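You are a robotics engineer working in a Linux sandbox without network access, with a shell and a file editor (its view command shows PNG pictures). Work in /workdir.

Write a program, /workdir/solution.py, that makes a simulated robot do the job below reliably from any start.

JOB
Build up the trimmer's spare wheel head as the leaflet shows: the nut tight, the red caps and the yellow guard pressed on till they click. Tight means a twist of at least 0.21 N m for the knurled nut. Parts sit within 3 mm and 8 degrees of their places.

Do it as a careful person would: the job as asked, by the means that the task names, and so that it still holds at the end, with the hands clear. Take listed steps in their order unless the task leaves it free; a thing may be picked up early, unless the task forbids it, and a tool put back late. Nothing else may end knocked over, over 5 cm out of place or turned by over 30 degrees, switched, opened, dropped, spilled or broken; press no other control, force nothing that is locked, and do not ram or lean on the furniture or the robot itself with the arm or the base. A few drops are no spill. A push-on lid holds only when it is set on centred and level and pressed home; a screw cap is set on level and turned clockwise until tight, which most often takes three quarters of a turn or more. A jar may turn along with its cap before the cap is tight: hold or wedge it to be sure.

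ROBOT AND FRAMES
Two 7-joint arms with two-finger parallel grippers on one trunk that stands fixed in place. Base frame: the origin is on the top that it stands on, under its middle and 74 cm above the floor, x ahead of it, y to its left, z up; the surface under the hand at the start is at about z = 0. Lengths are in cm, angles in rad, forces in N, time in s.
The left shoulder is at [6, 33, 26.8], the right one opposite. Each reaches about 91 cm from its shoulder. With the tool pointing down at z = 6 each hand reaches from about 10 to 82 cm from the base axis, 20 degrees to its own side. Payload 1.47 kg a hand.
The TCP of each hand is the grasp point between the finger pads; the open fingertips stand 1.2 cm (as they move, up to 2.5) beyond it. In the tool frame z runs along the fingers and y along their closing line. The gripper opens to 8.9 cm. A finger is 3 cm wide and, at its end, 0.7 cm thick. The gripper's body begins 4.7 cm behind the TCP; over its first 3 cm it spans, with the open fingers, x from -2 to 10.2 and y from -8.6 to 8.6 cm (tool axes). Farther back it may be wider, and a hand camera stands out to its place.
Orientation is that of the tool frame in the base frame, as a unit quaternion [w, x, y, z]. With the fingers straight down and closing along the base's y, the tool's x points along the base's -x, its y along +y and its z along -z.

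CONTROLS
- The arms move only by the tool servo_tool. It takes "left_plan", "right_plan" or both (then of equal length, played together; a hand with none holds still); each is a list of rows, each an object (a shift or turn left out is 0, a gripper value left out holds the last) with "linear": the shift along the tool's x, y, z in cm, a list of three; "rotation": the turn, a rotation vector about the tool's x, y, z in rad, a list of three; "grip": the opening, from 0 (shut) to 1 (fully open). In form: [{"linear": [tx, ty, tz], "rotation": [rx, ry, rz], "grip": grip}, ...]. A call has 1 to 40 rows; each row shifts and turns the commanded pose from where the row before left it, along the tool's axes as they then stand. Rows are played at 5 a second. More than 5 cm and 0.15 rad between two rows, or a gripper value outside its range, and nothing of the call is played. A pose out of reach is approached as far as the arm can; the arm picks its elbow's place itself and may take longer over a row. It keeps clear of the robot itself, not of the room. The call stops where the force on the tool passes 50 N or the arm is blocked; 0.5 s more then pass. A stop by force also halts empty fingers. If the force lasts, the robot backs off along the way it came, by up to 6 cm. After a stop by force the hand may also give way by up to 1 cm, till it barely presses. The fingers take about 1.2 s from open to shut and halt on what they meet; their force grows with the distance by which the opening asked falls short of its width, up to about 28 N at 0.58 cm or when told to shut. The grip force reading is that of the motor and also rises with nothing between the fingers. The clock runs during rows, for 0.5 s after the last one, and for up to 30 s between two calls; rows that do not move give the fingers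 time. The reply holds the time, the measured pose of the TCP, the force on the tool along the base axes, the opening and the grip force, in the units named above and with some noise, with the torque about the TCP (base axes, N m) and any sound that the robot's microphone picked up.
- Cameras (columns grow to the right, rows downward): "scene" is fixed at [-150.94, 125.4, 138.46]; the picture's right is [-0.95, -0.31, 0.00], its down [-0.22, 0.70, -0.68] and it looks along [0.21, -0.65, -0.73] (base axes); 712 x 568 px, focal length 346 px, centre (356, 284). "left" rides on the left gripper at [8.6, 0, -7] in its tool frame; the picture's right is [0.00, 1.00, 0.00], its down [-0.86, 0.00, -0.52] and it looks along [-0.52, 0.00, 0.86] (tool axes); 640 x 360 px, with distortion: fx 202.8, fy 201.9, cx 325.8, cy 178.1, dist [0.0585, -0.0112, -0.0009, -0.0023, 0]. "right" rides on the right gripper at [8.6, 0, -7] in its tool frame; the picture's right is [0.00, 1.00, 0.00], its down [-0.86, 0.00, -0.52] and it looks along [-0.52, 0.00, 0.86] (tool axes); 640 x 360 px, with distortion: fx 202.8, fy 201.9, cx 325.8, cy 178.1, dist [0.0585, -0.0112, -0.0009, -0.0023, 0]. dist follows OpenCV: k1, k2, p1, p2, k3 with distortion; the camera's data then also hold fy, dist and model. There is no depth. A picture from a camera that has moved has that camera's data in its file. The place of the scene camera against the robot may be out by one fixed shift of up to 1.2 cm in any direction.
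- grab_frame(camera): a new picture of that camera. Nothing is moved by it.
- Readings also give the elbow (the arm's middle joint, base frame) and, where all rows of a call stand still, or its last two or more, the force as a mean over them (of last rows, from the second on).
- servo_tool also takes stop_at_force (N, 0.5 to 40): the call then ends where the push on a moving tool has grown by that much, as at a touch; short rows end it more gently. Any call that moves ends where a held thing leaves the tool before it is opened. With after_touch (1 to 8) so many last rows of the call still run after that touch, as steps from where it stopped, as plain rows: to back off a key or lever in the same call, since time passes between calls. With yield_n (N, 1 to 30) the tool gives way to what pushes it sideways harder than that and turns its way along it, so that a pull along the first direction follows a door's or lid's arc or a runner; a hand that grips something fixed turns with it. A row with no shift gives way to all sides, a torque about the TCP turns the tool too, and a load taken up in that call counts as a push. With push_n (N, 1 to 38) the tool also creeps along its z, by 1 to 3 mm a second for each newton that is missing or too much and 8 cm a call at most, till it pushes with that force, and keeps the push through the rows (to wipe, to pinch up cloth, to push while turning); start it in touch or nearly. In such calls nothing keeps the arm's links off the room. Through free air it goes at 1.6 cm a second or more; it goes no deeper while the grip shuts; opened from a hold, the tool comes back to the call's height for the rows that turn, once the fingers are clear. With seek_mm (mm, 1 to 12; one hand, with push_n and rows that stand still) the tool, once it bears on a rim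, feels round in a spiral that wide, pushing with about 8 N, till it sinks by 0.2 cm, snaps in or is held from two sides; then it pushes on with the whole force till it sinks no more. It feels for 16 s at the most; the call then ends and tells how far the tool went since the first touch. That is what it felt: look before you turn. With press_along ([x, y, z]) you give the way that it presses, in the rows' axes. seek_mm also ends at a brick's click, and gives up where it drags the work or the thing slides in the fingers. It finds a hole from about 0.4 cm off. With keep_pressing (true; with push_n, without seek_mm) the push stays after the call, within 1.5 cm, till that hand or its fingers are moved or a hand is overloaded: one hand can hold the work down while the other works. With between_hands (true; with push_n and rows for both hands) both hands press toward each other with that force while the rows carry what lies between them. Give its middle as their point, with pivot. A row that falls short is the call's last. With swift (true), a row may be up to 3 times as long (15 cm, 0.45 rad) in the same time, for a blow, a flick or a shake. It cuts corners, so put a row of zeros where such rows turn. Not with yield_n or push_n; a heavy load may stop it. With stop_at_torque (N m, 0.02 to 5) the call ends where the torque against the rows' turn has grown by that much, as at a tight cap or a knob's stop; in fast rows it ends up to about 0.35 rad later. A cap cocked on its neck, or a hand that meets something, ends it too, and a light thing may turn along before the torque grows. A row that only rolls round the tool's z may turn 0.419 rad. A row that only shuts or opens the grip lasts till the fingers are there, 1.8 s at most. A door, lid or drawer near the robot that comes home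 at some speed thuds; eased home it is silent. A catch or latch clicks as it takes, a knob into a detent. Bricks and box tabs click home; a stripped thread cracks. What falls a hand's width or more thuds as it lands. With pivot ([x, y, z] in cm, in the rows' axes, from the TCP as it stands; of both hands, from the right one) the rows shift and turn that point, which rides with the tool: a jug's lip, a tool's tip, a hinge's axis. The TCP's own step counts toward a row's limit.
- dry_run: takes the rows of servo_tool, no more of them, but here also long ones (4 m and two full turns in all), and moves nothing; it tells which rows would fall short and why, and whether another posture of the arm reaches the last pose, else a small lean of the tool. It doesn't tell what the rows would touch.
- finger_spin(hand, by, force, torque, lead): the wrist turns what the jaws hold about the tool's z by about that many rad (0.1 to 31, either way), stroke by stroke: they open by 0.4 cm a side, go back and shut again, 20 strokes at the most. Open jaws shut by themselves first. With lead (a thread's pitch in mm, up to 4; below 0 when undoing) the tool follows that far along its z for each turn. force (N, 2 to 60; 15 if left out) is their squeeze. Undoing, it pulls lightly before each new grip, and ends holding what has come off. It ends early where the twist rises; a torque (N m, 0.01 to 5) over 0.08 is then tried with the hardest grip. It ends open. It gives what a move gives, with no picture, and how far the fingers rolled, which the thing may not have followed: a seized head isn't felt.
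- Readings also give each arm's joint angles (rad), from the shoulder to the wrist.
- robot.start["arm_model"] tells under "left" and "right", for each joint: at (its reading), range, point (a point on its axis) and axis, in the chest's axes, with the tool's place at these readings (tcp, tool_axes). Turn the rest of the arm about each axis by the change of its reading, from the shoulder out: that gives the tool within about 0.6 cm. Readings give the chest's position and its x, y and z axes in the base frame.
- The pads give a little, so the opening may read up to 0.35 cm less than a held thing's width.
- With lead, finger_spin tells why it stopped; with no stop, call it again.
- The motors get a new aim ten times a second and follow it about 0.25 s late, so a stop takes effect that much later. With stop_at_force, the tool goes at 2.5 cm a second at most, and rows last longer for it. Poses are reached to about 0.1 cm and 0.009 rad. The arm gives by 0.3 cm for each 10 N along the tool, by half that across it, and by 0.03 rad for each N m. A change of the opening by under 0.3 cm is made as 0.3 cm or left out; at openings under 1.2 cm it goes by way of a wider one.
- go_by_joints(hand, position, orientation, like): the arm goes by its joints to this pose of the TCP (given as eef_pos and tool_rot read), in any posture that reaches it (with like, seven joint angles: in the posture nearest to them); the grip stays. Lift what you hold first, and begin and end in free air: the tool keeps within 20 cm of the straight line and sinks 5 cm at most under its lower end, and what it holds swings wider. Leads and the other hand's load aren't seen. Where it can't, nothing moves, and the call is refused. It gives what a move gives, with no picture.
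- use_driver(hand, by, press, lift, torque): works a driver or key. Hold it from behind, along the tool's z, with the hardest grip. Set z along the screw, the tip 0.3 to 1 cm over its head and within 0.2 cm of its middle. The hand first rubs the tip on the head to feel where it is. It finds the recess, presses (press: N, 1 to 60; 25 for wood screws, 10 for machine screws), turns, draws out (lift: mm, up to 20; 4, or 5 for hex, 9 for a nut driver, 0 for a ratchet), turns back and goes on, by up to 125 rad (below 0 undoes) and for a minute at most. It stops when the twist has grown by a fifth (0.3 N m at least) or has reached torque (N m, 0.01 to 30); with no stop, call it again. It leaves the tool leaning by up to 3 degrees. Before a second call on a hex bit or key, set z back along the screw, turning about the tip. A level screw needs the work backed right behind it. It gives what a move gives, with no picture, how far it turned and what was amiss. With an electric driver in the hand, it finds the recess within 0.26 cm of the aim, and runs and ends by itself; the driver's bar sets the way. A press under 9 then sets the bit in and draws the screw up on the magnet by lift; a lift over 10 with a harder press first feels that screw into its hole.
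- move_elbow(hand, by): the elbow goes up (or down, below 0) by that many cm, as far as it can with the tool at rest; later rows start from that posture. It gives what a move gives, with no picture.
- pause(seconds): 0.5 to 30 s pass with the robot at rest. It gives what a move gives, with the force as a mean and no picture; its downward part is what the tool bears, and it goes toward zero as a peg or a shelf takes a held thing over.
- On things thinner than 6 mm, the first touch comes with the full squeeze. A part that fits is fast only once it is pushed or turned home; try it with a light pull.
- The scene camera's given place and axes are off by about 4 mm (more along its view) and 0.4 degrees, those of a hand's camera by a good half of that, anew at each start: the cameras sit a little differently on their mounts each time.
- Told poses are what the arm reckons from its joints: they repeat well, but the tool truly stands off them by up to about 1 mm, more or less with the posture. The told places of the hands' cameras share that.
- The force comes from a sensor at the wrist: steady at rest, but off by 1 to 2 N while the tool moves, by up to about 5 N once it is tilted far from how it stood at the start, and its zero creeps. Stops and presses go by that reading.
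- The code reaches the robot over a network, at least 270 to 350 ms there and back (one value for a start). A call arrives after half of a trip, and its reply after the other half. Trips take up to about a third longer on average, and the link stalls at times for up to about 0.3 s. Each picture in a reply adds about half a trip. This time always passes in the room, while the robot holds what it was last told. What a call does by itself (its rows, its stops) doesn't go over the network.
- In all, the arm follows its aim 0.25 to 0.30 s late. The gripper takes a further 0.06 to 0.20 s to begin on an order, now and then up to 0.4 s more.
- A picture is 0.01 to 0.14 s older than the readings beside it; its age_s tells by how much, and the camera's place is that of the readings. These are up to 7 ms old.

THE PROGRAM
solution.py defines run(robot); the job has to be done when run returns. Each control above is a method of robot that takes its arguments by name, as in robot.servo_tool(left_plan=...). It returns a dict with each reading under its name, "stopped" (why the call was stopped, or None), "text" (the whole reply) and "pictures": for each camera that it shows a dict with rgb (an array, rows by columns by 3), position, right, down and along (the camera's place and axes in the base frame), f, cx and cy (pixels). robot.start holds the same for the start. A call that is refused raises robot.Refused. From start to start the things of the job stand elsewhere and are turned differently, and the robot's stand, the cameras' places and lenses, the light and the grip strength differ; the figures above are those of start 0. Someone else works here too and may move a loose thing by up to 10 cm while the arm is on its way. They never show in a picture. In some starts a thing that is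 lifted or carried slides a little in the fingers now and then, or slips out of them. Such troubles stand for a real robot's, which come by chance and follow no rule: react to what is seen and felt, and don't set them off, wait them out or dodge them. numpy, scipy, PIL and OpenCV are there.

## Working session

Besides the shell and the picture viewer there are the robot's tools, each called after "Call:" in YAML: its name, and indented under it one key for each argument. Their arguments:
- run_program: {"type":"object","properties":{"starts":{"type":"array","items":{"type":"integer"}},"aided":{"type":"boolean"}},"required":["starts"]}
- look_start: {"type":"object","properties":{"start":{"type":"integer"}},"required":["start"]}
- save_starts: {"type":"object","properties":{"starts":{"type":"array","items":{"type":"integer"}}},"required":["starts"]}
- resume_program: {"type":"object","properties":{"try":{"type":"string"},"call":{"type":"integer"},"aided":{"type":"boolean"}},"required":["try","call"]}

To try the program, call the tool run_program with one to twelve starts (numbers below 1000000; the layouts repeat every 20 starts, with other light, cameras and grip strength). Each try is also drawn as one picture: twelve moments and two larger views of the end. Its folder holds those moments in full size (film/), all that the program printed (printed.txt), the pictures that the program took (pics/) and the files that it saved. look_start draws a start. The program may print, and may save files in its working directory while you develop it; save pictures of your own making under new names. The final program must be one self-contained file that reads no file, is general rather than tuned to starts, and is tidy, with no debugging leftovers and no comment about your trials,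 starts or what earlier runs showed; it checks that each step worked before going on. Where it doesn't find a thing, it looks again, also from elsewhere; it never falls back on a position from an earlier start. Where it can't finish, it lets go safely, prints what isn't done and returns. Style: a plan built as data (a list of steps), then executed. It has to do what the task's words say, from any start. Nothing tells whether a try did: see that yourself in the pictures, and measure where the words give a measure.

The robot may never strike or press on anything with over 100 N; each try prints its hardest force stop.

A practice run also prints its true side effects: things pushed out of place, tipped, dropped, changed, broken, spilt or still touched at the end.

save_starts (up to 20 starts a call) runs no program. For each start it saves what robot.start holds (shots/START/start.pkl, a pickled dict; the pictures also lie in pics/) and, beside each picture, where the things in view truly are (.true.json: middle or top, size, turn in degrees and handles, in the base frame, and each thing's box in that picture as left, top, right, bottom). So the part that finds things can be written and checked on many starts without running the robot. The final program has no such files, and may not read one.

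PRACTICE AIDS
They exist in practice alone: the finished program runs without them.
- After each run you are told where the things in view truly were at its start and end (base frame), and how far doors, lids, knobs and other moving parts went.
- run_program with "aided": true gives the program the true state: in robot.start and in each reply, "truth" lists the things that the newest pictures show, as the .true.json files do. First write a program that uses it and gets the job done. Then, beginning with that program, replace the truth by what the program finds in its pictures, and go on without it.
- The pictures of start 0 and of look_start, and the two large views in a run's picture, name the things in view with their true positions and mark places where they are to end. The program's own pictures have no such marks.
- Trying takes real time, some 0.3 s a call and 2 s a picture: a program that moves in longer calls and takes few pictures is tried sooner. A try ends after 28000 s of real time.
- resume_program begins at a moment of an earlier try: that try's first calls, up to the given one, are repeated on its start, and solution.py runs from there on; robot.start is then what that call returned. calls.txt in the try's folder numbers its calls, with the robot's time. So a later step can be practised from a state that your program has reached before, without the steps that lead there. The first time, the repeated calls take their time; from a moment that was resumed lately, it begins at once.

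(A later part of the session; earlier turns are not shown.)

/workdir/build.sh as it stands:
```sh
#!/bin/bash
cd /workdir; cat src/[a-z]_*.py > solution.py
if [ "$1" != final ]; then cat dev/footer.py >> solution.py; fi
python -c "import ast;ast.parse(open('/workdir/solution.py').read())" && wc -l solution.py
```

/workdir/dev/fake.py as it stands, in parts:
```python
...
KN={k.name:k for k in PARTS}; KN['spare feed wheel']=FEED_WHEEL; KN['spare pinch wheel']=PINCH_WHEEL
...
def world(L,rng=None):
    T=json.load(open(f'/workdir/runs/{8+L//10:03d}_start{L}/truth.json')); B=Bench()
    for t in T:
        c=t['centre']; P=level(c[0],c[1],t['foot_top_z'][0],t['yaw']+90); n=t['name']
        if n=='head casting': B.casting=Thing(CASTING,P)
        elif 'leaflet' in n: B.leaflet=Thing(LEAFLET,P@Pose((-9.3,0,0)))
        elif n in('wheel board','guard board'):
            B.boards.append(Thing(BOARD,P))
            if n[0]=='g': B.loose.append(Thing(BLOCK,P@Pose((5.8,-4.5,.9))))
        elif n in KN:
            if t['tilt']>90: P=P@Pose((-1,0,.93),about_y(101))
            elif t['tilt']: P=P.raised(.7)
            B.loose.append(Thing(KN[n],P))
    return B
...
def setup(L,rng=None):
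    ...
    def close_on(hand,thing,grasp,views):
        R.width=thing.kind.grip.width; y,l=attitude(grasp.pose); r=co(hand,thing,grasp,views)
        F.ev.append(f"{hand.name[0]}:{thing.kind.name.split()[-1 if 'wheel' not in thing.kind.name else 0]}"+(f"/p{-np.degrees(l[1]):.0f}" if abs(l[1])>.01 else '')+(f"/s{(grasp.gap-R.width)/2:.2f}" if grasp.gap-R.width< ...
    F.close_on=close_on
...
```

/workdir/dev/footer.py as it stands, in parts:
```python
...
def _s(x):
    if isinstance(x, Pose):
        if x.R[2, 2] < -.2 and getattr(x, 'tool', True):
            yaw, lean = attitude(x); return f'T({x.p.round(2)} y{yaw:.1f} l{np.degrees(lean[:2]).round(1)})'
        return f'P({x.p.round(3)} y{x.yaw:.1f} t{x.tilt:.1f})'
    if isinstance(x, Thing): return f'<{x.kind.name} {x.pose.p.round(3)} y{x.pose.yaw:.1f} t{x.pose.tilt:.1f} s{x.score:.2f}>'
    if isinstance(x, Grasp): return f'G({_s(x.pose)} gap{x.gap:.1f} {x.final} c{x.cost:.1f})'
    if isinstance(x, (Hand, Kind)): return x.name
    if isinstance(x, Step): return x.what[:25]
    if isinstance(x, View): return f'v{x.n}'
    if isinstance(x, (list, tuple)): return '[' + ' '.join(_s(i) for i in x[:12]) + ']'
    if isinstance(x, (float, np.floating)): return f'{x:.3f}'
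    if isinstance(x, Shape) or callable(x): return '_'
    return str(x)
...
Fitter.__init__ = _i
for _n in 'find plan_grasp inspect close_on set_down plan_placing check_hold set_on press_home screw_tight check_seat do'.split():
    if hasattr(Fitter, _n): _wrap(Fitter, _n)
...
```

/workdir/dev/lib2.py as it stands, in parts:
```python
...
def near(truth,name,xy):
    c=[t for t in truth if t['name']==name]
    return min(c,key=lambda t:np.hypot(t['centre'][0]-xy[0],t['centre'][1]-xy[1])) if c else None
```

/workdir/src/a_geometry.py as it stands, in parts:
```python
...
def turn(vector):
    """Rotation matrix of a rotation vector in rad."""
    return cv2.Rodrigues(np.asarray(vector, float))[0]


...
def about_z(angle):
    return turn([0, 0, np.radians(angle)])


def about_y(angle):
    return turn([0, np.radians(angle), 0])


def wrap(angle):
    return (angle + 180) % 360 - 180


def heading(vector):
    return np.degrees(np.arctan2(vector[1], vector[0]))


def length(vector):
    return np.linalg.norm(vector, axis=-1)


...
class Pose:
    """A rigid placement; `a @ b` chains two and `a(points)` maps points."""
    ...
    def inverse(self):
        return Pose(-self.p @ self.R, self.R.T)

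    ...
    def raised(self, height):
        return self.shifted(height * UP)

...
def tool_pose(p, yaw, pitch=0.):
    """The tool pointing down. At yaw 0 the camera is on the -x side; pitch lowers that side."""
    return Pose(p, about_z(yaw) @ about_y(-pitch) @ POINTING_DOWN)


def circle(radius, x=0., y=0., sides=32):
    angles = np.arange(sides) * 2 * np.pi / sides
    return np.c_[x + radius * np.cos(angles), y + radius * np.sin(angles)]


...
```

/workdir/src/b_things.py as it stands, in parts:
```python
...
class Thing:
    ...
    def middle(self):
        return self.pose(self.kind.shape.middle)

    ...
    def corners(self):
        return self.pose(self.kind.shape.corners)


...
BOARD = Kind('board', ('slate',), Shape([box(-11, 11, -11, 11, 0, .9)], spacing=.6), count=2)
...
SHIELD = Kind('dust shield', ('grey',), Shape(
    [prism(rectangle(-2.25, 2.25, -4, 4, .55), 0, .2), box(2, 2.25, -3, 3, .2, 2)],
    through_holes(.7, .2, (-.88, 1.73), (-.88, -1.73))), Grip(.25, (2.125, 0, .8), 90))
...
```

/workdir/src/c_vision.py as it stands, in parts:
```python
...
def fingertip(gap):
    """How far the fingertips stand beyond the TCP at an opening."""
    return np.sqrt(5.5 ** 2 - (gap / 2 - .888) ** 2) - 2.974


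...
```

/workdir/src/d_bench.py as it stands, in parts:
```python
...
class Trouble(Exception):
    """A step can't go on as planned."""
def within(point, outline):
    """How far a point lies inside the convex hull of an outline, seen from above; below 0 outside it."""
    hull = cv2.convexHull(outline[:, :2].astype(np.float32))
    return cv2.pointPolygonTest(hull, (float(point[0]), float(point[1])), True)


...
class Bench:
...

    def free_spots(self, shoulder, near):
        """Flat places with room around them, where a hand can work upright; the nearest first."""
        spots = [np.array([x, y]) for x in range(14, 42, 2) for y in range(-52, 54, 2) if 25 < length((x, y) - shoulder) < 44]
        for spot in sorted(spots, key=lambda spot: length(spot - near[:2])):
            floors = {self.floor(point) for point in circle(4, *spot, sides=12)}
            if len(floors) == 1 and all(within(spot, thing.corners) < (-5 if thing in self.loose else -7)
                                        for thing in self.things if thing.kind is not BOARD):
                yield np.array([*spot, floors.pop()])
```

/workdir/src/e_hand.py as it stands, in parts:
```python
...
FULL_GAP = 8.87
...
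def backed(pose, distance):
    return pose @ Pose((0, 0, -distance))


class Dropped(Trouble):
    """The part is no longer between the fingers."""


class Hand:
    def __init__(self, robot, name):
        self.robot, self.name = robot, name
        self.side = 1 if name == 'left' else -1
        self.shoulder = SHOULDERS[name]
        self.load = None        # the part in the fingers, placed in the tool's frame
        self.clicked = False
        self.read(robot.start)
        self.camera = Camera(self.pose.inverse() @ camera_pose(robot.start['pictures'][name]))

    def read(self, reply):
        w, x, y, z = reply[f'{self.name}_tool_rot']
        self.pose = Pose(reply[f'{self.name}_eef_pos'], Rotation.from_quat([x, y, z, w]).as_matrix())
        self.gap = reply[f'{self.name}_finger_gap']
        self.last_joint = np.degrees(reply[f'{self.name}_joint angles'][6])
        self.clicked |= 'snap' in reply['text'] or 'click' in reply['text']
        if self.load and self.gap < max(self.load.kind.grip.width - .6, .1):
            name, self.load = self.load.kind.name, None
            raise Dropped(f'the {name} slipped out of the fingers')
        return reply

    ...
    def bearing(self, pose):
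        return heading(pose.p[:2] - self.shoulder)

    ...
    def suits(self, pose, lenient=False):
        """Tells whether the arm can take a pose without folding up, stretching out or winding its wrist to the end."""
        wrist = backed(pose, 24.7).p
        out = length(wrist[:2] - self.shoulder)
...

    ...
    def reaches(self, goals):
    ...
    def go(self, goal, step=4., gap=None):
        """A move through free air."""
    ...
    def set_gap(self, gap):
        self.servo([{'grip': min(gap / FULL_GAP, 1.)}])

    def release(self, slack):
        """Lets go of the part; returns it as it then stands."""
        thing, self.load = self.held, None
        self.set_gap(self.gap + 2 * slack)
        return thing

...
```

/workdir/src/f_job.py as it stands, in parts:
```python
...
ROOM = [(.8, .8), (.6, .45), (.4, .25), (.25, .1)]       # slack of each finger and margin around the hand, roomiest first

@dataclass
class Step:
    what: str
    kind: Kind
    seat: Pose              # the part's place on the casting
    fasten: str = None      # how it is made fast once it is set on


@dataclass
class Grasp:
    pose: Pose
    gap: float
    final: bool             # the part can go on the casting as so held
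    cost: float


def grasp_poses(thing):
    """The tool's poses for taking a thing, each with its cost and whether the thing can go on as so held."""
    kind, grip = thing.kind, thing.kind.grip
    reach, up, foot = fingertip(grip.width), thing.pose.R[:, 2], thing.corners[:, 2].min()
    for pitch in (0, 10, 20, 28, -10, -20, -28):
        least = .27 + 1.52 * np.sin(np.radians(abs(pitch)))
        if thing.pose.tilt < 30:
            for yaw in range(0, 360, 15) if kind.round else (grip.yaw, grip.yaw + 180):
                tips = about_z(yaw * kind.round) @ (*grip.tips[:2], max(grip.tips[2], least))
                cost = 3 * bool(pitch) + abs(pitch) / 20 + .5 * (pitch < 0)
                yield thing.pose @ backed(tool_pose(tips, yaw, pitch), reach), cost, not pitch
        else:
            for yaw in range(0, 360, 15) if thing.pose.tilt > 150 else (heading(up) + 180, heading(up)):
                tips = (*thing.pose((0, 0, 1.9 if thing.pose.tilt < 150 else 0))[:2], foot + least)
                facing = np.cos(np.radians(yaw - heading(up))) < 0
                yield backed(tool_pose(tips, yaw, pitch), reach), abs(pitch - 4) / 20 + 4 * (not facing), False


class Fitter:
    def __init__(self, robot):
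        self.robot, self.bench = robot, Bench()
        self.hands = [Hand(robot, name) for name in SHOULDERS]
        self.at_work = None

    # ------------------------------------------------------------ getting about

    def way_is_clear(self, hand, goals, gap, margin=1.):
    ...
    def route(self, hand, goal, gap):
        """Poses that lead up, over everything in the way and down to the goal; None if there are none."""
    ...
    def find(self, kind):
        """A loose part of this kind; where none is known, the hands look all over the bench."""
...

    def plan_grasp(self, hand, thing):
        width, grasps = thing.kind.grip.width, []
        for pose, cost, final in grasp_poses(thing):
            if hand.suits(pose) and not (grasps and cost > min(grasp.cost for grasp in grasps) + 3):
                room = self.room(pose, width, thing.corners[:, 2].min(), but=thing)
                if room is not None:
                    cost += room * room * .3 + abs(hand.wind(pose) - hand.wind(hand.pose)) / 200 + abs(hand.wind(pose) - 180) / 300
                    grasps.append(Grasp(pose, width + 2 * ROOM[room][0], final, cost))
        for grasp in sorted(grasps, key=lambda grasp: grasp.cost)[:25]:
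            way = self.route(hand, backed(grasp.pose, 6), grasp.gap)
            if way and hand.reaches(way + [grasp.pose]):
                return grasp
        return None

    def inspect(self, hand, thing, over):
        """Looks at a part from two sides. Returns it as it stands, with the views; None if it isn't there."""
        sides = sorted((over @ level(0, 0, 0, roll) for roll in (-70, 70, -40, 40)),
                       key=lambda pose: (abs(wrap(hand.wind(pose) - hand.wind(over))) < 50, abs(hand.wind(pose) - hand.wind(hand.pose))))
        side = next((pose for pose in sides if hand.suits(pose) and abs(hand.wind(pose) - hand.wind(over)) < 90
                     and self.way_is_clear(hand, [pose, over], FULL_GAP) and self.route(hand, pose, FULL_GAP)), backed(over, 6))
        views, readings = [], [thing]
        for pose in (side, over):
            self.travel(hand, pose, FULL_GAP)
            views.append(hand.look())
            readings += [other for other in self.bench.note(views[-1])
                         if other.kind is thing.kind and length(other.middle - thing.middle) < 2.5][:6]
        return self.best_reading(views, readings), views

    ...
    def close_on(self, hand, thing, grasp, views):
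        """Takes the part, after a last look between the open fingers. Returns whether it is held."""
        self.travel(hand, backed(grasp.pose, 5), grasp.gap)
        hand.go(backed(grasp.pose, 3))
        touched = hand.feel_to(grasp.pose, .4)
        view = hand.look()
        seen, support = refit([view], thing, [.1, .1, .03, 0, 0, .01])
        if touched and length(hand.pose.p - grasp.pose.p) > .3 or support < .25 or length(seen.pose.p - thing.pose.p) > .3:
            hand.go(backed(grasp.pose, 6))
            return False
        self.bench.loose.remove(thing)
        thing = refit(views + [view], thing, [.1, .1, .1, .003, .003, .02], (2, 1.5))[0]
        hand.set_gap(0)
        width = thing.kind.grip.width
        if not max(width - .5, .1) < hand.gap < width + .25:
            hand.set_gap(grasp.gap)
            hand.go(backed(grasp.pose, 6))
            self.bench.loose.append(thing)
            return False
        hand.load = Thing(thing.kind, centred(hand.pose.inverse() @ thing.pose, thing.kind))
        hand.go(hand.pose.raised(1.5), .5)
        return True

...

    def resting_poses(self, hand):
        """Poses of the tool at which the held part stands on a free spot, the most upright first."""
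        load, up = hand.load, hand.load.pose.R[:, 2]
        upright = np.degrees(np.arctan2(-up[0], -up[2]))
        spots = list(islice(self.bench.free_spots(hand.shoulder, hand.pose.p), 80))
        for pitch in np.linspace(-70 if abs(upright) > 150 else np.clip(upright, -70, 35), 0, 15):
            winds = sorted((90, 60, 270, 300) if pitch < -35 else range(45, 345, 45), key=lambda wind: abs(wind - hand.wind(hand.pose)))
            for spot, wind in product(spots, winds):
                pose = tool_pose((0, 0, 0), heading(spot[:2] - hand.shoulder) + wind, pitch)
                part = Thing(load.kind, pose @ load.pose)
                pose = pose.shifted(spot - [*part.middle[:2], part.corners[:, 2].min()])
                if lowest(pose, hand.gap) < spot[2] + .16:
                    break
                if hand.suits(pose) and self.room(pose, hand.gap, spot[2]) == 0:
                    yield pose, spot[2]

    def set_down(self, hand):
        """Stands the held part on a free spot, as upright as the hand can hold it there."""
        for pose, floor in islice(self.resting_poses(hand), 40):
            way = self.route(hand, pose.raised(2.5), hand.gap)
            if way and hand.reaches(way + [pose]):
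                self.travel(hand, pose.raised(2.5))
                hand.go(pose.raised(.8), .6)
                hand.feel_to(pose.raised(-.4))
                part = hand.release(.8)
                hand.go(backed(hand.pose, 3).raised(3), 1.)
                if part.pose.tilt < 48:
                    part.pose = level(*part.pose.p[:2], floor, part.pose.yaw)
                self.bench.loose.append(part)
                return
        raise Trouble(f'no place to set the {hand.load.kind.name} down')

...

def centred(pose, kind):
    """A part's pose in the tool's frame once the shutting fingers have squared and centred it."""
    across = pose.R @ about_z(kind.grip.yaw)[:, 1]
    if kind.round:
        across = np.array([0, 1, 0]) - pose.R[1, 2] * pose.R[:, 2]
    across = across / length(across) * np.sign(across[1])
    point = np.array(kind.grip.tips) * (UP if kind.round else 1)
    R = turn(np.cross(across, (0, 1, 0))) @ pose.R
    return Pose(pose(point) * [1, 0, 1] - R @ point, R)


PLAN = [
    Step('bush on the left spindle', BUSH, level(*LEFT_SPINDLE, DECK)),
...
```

View /tmp/a.png

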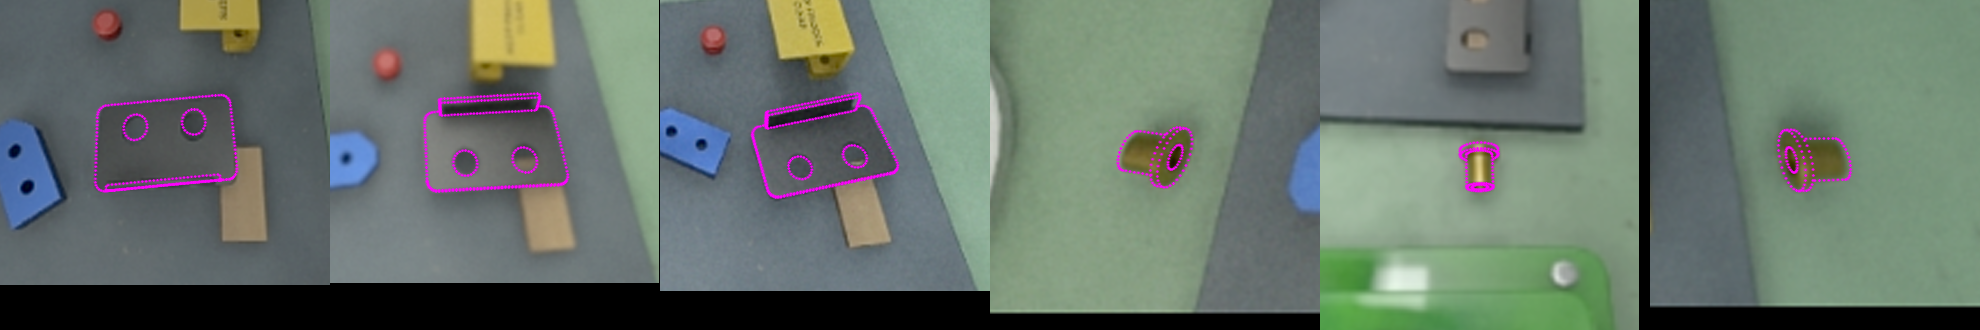

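```bash
cd /workdir; python - <<'E'
s=open('src/f_job.py').read()
a=s.index('@dataclass\nclass Grasp'); b=s.index('class Fitter')
s=s[:a]+'''@dataclass
class Grasp:
    pose: Pose
    width: float
    cost: float
    set_down: float = None      # the pitch at which the part is to be set down and taken anew; None if it needn't be
    gap: float = FULL_GAP


PITCHES = (0, 10, 20, 28, -10, -20, -28)


def least_height(pitch):
    """How high the middle of the fingertips must stay for their lower corner to clear the floor."""
    return .27 + 1.52 * np.sin(np.radians(abs(pitch)))


def upright_grasps(thing):
    kind, grip = thing.kind, thing.kind.grip
    for pitch, yaw in product(PITCHES, range(0, 360, 15) if kind.round else (grip.yaw, grip.yaw + 180)):
        tips = about_z(yaw * kind.round) @ (*grip.tips[:2], max(grip.tips[2], least_height(pitch)))
        pose = thing.pose @ backed(tool_pose(tips, yaw, pitch), fingertip(grip.width))
        yield Grasp(pose, grip.width, 3 * bool(pitch) + abs(pitch) / 20 + .5 * (pitch < 0), pitch or None)


def fallen_grasps(thing):
    """Grasps with which a fallen part can be tipped upright and, failing these, taken to where that is possible."""
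    up, foot = thing.pose.R[:, 2], thing.corners[:, 2].min()
    flat_axis = min(thing.pose.R.T[::-1] if not thing.kind.round else [up], key=lambda axis: abs(axis[2]))
    points = thing.pose(thing.kind.shape.points)

    def across(tips, yaw, pitch, cost, set_down):
        pose = tool_pose((*tips[:2], foot + least_height(pitch)), yaw, pitch)
        local = pose.inverse()(points)
        spans = local[(np.abs(local[:, 0]) < 1.6) & (local[:, 2] < 0), 1]
        if len(spans) and .5 < np.ptp(spans) < 8.2:
            centre = Pose((0, (spans.min() + spans.max()) / 2, -fingertip(np.ptp(spans))))
            yield Grasp(pose @ centre, np.ptp(spans), cost, set_down)

    for yaw in heading(flat_axis) + np.arange(0, 360, 30 if thing.kind.round and abs(up[2]) > .9 else 90):
        away = about_z(yaw)[:, 0]
        if away @ up < -.35 or up[2] < -.95:
            tips = thing.middle + away * (((thing.corners - thing.middle) @ away).max() - 2.25)
            yield from across(tips, yaw, 0, 0, max(-thing.pose.tilt, -72))
        for pitch, shift in product(PITCHES, (0, .8, -.8)):
            yield from across(thing.middle + shift * away, yaw, pitch, 6 + abs(pitch) / 10 + abs(shift), pitch)


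'''+s[b:]
a=s.index('    def plan_grasp('); b=s.index('    def inspect(')
s=s[:a]+'''    def plan_grasp(self, hand, thing):
        grasps = []
        for grasp in upright_grasps(thing) if thing.pose.tilt < 30 else fallen_grasps(thing):
            if hand.suits(grasp.pose) and not (grasps and grasp.cost > min(other.cost for other in grasps)):
                room = self.room(grasp.pose, grasp.width, thing.corners[:, 2].min(), but=thing)
                if room is not None:
                    wind = hand.wind(grasp.pose)
                    grasp.cost += .3 * room ** 2 + abs(wind - hand.wind(hand.pose)) / 200 + abs(wind - 180) / 300
                    grasp.gap = min(grasp.width + 2 * ROOM[room][0], FULL_GAP)
                    grasps.append(grasp)
        for grasp in sorted(grasps, key=lambda grasp: grasp.cost)[:25]:
            way = self.route(hand, backed(grasp.pose, 6), grasp.gap)
            if way and hand.reaches(way + [grasp.pose]):
                return grasp
        return None

    def choose(self, thing):
        """The hand and grasp for a thing or, where it is hemmed in, for the part that has to be moved aside first."""
        neighbours = [other for other in self.bench.loose if other.kind.grip and length(other.middle - thing.middle) < 9]
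        for target in sorted(neighbours, key=lambda other: length(other.middle - thing.middle)):
            for hand in sorted(self.hands, key=lambda hand: length(target.middle[:2] - hand.shoulder)):
                grasp = length(target.middle[:2] - hand.shoulder) < 56 and self.plan_grasp(hand, target)
                if grasp:
                    return hand, target, grasp
        raise Trouble(f'the {thing.kind.name} can\\'t be got at')

'''+s[b:]
a=s.index('        hand.set_gap(0)\n        width = thing'); b=s.index('    def resting_poses(')
s=s[:a]+'''        if hand.grip(thing, grasp.width):
            hand.go(hand.pose.raised(1.5), .5)
            return True
        hand.set_gap(grasp.gap)
        hand.go(backed(grasp.pose, 6))
        self.bench.loose.append(thing)
        return False

    def take(self, kind):
        """Returns the hand that holds a part of this kind, upright and ready to be set on."""
        for _ in range(12):
            hand, thing, grasp = self.choose(self.find(kind))
            found, views = self.inspect(hand, thing, backed(grasp.pose, 6))
            if not found:
                self.bench.loose = [other for other in self.bench.loose if other is not thing]
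                continue
            grasp = self.plan_grasp(hand, found)
            if grasp and self.close_on(hand, found, grasp, views):
                if grasp.set_down is None and found.kind is kind:
                    return hand
                self.set_down(hand, grasp.set_down or 0)
        raise Trouble(f'the {kind.name} could not be taken')

'''+s[b:]
a=s.index('    def resting_poses('); b=s.index('        spots = list(islice(')
s=s[:a]+'''    def resting_poses(self, hand, wanted_pitch):
        """Poses of the tool at which the held part stands on a free spot, those nearest to the pitch first."""
        load = hand.load
'''+s[b:]
s=s.replace("np.linspace(-70 if abs(upright) > 150 else np.clip(upright, -70, 35), 0, 15)","np.linspace(wanted_pitch, 0, 1 + int(abs(wanted_pitch) / 3))")
s=s.replace('''    def set_down(self, hand):
        """Stands the held part on a free spot, as upright as the hand can hold it there."""
        for pose, floor in islice(self.resting_poses(hand), 40):''','''    def set_down(self, hand, pitch=0):
        """Stands the held part on a free spot."""
        for pose, floor in islice(self.resting_poses(hand, pitch), 40):''')
a=s.index('def centred('); b=s.index('PLAN = [')
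s=s[:a]+s[b:]
open('src/f_job.py','w').write(s)
s=open('src/e_hand.py').read()
s=s.replace('''class Dropped(''','''def centred(pose, kind):
    """A part's pose in the tool's frame once the shutting fingers have squared and centred it."""
    if kind.round and abs(pose.R[1, 2]) < .7:
        across = np.array([0, 1, 0]) - pose.R[1, 2] * pose.R[:, 2]
    else:
        across = max(pose.R.T, key=lambda axis: abs(axis[1]))
    R = turn(np.cross(across / length(across) * np.sign(across[1]), (0, 1, 0))) @ pose.R
    point = np.array(kind.grip.tips) if kind is SHIELD and abs(R[1, 0]) > .7 else kind.shape.middle
    return Pose(pose(point) * [1, 0, 1] - R @ point, R)


class Dropped(''')
s=s.replace("if self.load and self.gap < max(self.load.kind.grip.width - .6, .1):","if self.load and self.gap < self.least_gap:")
s=s.replace("        self.clicked = False\n","        self.least_gap = 0.     # below this opening the part is gone\n        self.clicked = False\n")
s=s.replace('''    def release(self''','''    def grip(self, thing, width):
        """Shuts the fingers on a thing. Returns whether they halted at its width."""
        self.set_gap(0)
        self.least_gap = max(width - .6, .1)
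        if self.least_gap < self.gap < width + .3:
            self.load = Thing(thing.kind, centred(self.pose.inverse() @ thing.pose, thing.kind))
        return self.load is not None

    def release(self''')
open('src/e_hand.py','w').write(s)
s=open('dev/footer.py').read()
s=s.replace("{x.final}","sd{x.set_down}").replace("'find plan_grasp","'choose plan_grasp")
open('dev/footer.py','w').write(s)
s=open('dev/fake.py').read()
s=s.replace('''            if t['tilt']>90: P=P@Pose((-1,0,.93),about_y(101))
            elif t['tilt']: P=P.raised(.7)''','''            if t['tilt']:
                import pickle; P=Pose(*pickle.load(open('/workdir/dev/odd.pkl','rb'))[L]); P=P.raised((0 if t['tilt']>90 else .9)-Thing(KN[n],P).corners[:,2].min())''')
s=s.replace("R.width=thing.kind.grip.width;","R.width=grasp.width;").replace("+('' if r else '!')","+('' if r else '!')+(f'/w{grasp.width:.1f}' if thing.pose.tilt>30 else '')")
open('dev/fake.py','w').write(s)
E
export OMP_NUM_THREADS=1 OPENBLAS_NUM_THREADS=1; for l in 6 14 15; do timeout 500 python dev/fake.py $l 20; done >/tmp/o1 2>&1 & for l in 2 16 18; do timeout 500 python dev/fake.py $l 20; done > /tmp/o0 2>&1; wait; cat /tmp/o0 /tmp/o1
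```

```text
2 sim400 n179 cpu7 l:bush/s0.40 r:bush l:shield/p-2 r:feed/p10 down[ 24. -14.]t0w226 r:feed r:pinch r:cap l:cap l:guide/p28 down[14. -0.]t0w137 l:guide r:nut l:guard
16 sim430 n201 cpu8 r:bush l:bush/w1.3 down[31.8 44.5]t32w87 l:bush l:shield r:feed r:pinch r:cap l:cap/p10 down[30. 44.]t0w180 l:cap l:guide/p20 down[30. 44.]t0w180 l:guide r:nut l:guard
18 sim508 n233 cpu7 r:bush/p10 down[ 30. -42.]t0w224 r:bush l:bush/w1.3 down[39.8 44.5]t32w88 l:bush l:shield r:feed/p20 down[ 30. -42.]t0w180 r:feed r:pinch r:cap/p10 down[ 28. -20.]t0w180 l:cap/p20 down[30. 44.]t0w180 r:cap l:cap l:guide/p10 down[30. 44.]t0w135 l:guide r:nut l:guard
6 sim308 n161 cpu3 r:bush l:bush/p20/w1.9 down[24.7 52.7]t101w180 l:bush/w1.9 down[24.7 52.7]t101w180 l:bush/w1.9 down[24.7 52.7]t101w180 l:bush/w1.9 down[24.7 52.7]t101w180 l:bush/w1.9 down[24.7 52.7]t101w180 l:bush/w1.9 down[24.7 52.7]t101w180 l:bush/w1.9 down[24.7 52.7]t101w180 l:bush/w1.9 down[24.7 52.7]t101w180 l:bush/w1.9 down[24.7 52.7]t101w180 l:bush/w1.9 down[24.7 52.7]t101w180 l:bush/w1.9 down[24.7 52.7]t101w180 l:bush/w1.9 down[24.7 52.7]t101w180 TROUBLE the flanged bush could not be taken
14 sim393 n177 cpu6 r:bush l:bush/p20 down[32. 38.]t0w136 l:bush l:guard down[34. 38.]t0w180 l:shield/p-2 r:feed r:pinch r:cap l:cap l:guide r:nut l:guard
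15 sim362 n186 cpu4 l:bush r:bush/p10 down[ 40. -18.]t0w225 r:bush l:guard down[38. 32.]t0w180 l:guard down[38. 32.]t0w180 l:guard down[38. 32.]t0w180 l:guard down[38. 32.]t0w180 l:guard down[38. 32.]t0w180 l:guard down[38. 32.]t0w180 l:guard down[38. 32.]t0w180 l:guard down[38. 32.]t0w180 l:guard down[38. 32.]t0w180 l:guard down[38. 32.]t0w180 l:guard down[38. 32.]t0w180 l:guard down[38. 32.]t0w180 TROUBLE the dust shield could not be taken
```

```bash
cd /workdir; python - <<'E'
s=open('src/d_bench.py').read()
a=s.index('    def free_spots(')
s=s[:a]+'''    def free_spots(self, shoulder, near, radius):
        """Flat places with room for a part of this radius, where a hand can work upright; the nearest first."""
        spots = [np.array([x, y]) for x in range(14, 42, 2) for y in range(-52, 54, 2)
                 if 25 < length((x, y) - shoulder) < 44 and length((x, y) - near[:2]) > 4]
        for spot in sorted(spots, key=lambda spot: length(spot - near[:2])):
            floors = {self.floor(point) for point in circle(radius + 2, *spot, sides=12)}
            if len(floors) == 1 and all(within(spot, thing.corners) < -radius - (3.5 if thing in self.loose else 6)
                                        for thing in self.things if thing.kind is not BOARD):
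                yield np.array([*spot, floors.pop()])
'''
open('src/d_bench.py','w').write(s)
s=open('src/f_job.py').read()
s=s.replace("free_spots(hand.shoulder, hand.pose.p)","free_spots(hand.shoulder, hand.pose.p, load.kind.shape.radius)")
s=s.replace('''                if hand.suits(pose) and self.room(pose, hand.gap, spot[2]) == 0:''','''                awkward = part.pose.tilt > 48 and abs(wrap(heading(part.pose.R[:, 2]) - hand.bearing(pose))) > 125
                if hand.suits(pose) and not awkward and self.room(pose, hand.gap, spot[2]) == 0:''')
open('src/f_job.py','w').write(s)
E
export OMP_NUM_THREADS=1 OPENBLAS_NUM_THREADS=1; for l in 6 14; do timeout 500 python dev/fake.py $l 20; done >/tmp/o1 2>&1 & for l in 15 10; do timeout 500 python dev/fake.py $l 20; done > /tmp/o0 2>&1; wait; cat /tmp/o0 /tmp/o1; ./build.sh
```

```text
15 sim388 n173 cpu5 l:bush r:bush/p10 down[ 28. -46.]t0w269 r:bush l:guard down[32. 42.]t0w180 l:shield/p-1 r:feed r:pinch r:cap l:cap l:guide r:nut l:guard
10 sim512 n237 cpu7 r:bush l:bush/p10 down[28. 46.]t0w136 l:bush l:shield r:feed/p20 down[ 30. -42.]t0w270 r:feed r:pinch r:cap/p20 down[ 32. -32.]t0w180 l:cap/p20 down[28. 46.]t0w180 r:cap l:cap l:guide/p10 down[28. 48.]t0w180 l:guide r:nut/p10 down[ 32. -30.]t0w224 r:nut l:guard
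6 sim460 n207 cpu6 r:bush l:bush/p20/w1.9 down[23.3 52.7]t101w268 l:bush/s0.60/w1.3 down[29.7 52.4]t32w87 l:bush l:shield r:feed r:pinch l:cap r:cap l:guide/p10 down[34. 52.]t0w224 l:guide r:nut/p10 down[ 30. -24.]t0w224 r:nut l:guard
14 sim393 n177 cpu6 r:bush l:bush/p20 down[32. 38.]t0w136 l:bush l:guard down[34. 40.]t0w180 l:shield/p-2 r:feed r:pinch r:cap l:cap l:guide r:nut l:guard
1415 solution.py
```

Call:
run_program:
  starts: [0,3,7]
  aided: true

```text
start 0: the program ran to its end; ended at 315 s after 186 calls; force stops 0; side effects: none; picture: runs/013_start0/film.png
truly, at the start (base frame, cm): flanged bush middle [36.6, -26.3, 1.9], turned -84.0 degrees; dust shield middle [35.9, 30.3, 2.6], turned 82.0 degrees; spare feed wheel middle [36.1, -20.2, 1.5], turned -166.0 degrees; spare pinch wheel middle [36.2, -15.0, 1.5], turned -94.0 degrees; edge guide middle [28.5, 29.9, 1.7], turned 104.0 degrees; spindle cap middle [28.5, 38.7, 1.7], turned 148.0 degrees; knurled nut middle [29.9, -20.0, 1.7], turned -94.0 degrees; finger guard middle [35.2, 42.3, 3.1], turned -92.0 degrees; wheel board middle [30.3, -20.6, 0.5], turned -94.0 degrees; wheel head leaflet middle [59.8, 8.2, 13.3], turned -91.0 degrees; head casting middle [33.0, 7.0, 3.7], turned -90.0 degrees; guard board middle [30.2, 36.3, 0.8], turned -92.0 degrees
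truly, at the end (base frame, cm): flanged bush middle [33.0, 8.4, 5.6], turned 44.0 degrees; flanged bush middle [36.1, -35.2, 2.2], turned -111.0 degrees; dust shield middle [35.9, 30.3, 2.6], turned 82.0 degrees; spare feed wheel middle [36.2, -36.1, 0.6], turned -174.0 degrees; edge guide middle [28.5, 29.9, 1.7], turned 104.0 degrees; spindle cap middle [28.5, 38.7, 1.7], turned 148.0 degrees; finger guard middle [35.2, 42.3, 3.1], turned -92.0 degrees; guard board middle [30.2, 36.3, 0.8], turned -92.0 degrees; wheel board middle [30.3, -20.5, 0.5], turned -94.0 degrees
62 the flanged bush slipped out of the fingers; looking for it
185 stopped: the flanged bush could not be taken
185 not done: bush on the right spindle; dust shield over the bushes, lip at the back; feed wheel on the left bush; pinch wheel on the right bush; red cap pressed on the left spindle; red cap pressed on the right spindle; edge guide on stud and dowel, point to the wheels; knurled nut tight on the stud; yellow guard pressed on the rear pins
end at call 186 time 314.5 cpu 22

start 3: the program ran to its end; ended at 903 s after 520 calls; force stops 0; side effects: none; picture: runs/013_start3/film.png
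truly, at the start (base frame, cm): dust shield middle [33.0, 26.9, 2.6], turned -88.0 degrees; spare feed wheel middle [20.3, -23.7, 1.5], turned -4.0 degrees; spare pinch wheel middle [32.9, -21.8, 1.5], turned 8.0 degrees; edge guide middle [21.3, 29.5, 1.7], turned -88.0 degrees; spindle cap middle [24.3, -30.3, 1.7], turned -10.0 degrees; spindle cap middle [23.8, 34.7, 1.7], turned -112.0 degrees; knurled nut middle [25.3, -22.5, 1.7], turned 168.0 degrees; finger guard middle [29.2, 37.1, 3.1], turned -177.0 degrees; wheel board middle [27.0, -26.5, 0.5], turned -90.0 degrees; wheel head leaflet middle [53.5, -1.3, 13.3], turned -90.0 degrees; head casting middle [28.0, 2.0, 3.7], turned -90.0 degrees; guard board middle [27.1, 31.2, 0.8], turned -88.0 degrees
truly, at the end (base frame, cm): edge guide middle [21.3, 29.5, 1.7], turned -88.0 degrees; spindle cap middle [23.8, 34.7, 1.7], turned -112.0 degrees; knurled nut middle [25.3, -22.5, 1.7], turned 168.0 degrees; finger guard middle [29.2, 37.1, 3.1], turned -177.0 degrees; guard board middle [27.1, 31.2, 0.8], turned -88.0 degrees; wheel board middle [27.0, -26.5, 0.5], turned -90.0 degrees
519 stopped: the spindle cap could not be taken
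519 not done: red cap pressed on the right spindle; edge guide on stud and dowel, point to the wheels; knurled nut tight on the stud; yellow guard pressed on the rear pins
end at call 520 time 902.9 cpu 39

start 7: the program ran to its end; ended at 189 s after 99 calls; force stops 0; side effects: none; picture: runs/013_start7/film.png
truly, at the start (base frame, cm): flanged bush middle [17.3, 25.0, 1.0], turned -137.0 degrees; flanged bush middle [33.6, -18.9, 1.9], turned -109.0 degrees; dust shield middle [37.7, 31.0, 2.6], turned -90.0 degrees; spare feed wheel middle [29.8, -26.3, 1.5], turned 163.0 degrees; spare pinch wheel middle [28.5, -20.6, 1.5], turned -55.0 degrees; edge guide middle [25.9, 41.5, 1.7], turned 0.0 degrees; spindle cap middle [38.5, -19.8, 1.7], turned 107.0 degrees; spindle cap middle [31.7, 33.5, 1.7], turned -120.0 degrees; knurled nut middle [37.9, -26.2, 1.7], turned -3.0 degrees; finger guard middle [36.7, 41.7, 3.1], turned -90.0 degrees; head casting middle [33.0, 7.0, 3.7], turned -90.0 degrees; wheel board middle [33.5, -24.5, 0.5], turned -105.0 degrees; wheel head leaflet middle [59.6, 8.1, 13.3], turned -89.0 degrees; guard board middle [32.0, 35.5, 0.8], turned -90.0 degrees
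truly, at the end (base frame, cm): flanged bush middle [33.0, 5.0, 5.6], turned -140.0 degrees; flanged bush middle [33.0, 8.4, 5.6], turned -137.0 degrees; dust shield middle [37.7, 31.0, 2.6], turned -90.0 degrees; spare feed wheel middle [29.8, -26.3, 1.5], turned 163.0 degrees; spare pinch wheel middle [28.5, -20.6, 1.5], turned -55.0 degrees; edge guide middle [25.9, 41.5, 1.7], turned 0.0 degrees; spindle cap middle [38.5, -19.8, 1.7], turned 107.0 degrees; spindle cap middle [31.7, 33.5, 1.7], turned -120.0 degrees; knurled nut middle [37.9, -26.2, 1.7], turned -3.0 degrees; finger guard middle [36.7, 41.7, 3.1], turned -90.0 degrees; guard board middle [32.0, 35.5, 0.8], turned -90.0 degrees; wheel board middle [33.5, -24.5, 0.5], turned -105.0 degrees
98 stopped: the dust shield can't be got at
98 not done: dust shield over the bushes, lip at the back; feed wheel on the left bush; pinch wheel on the right bush; red cap pressed on the left spindle; red cap pressed on the right spindle; edge guide on stud and dowel, point to the wheels; knurled nut tight on the stud; yellow guard pressed on the rear pins
end at call 99 time 189.1 cpu 7
```

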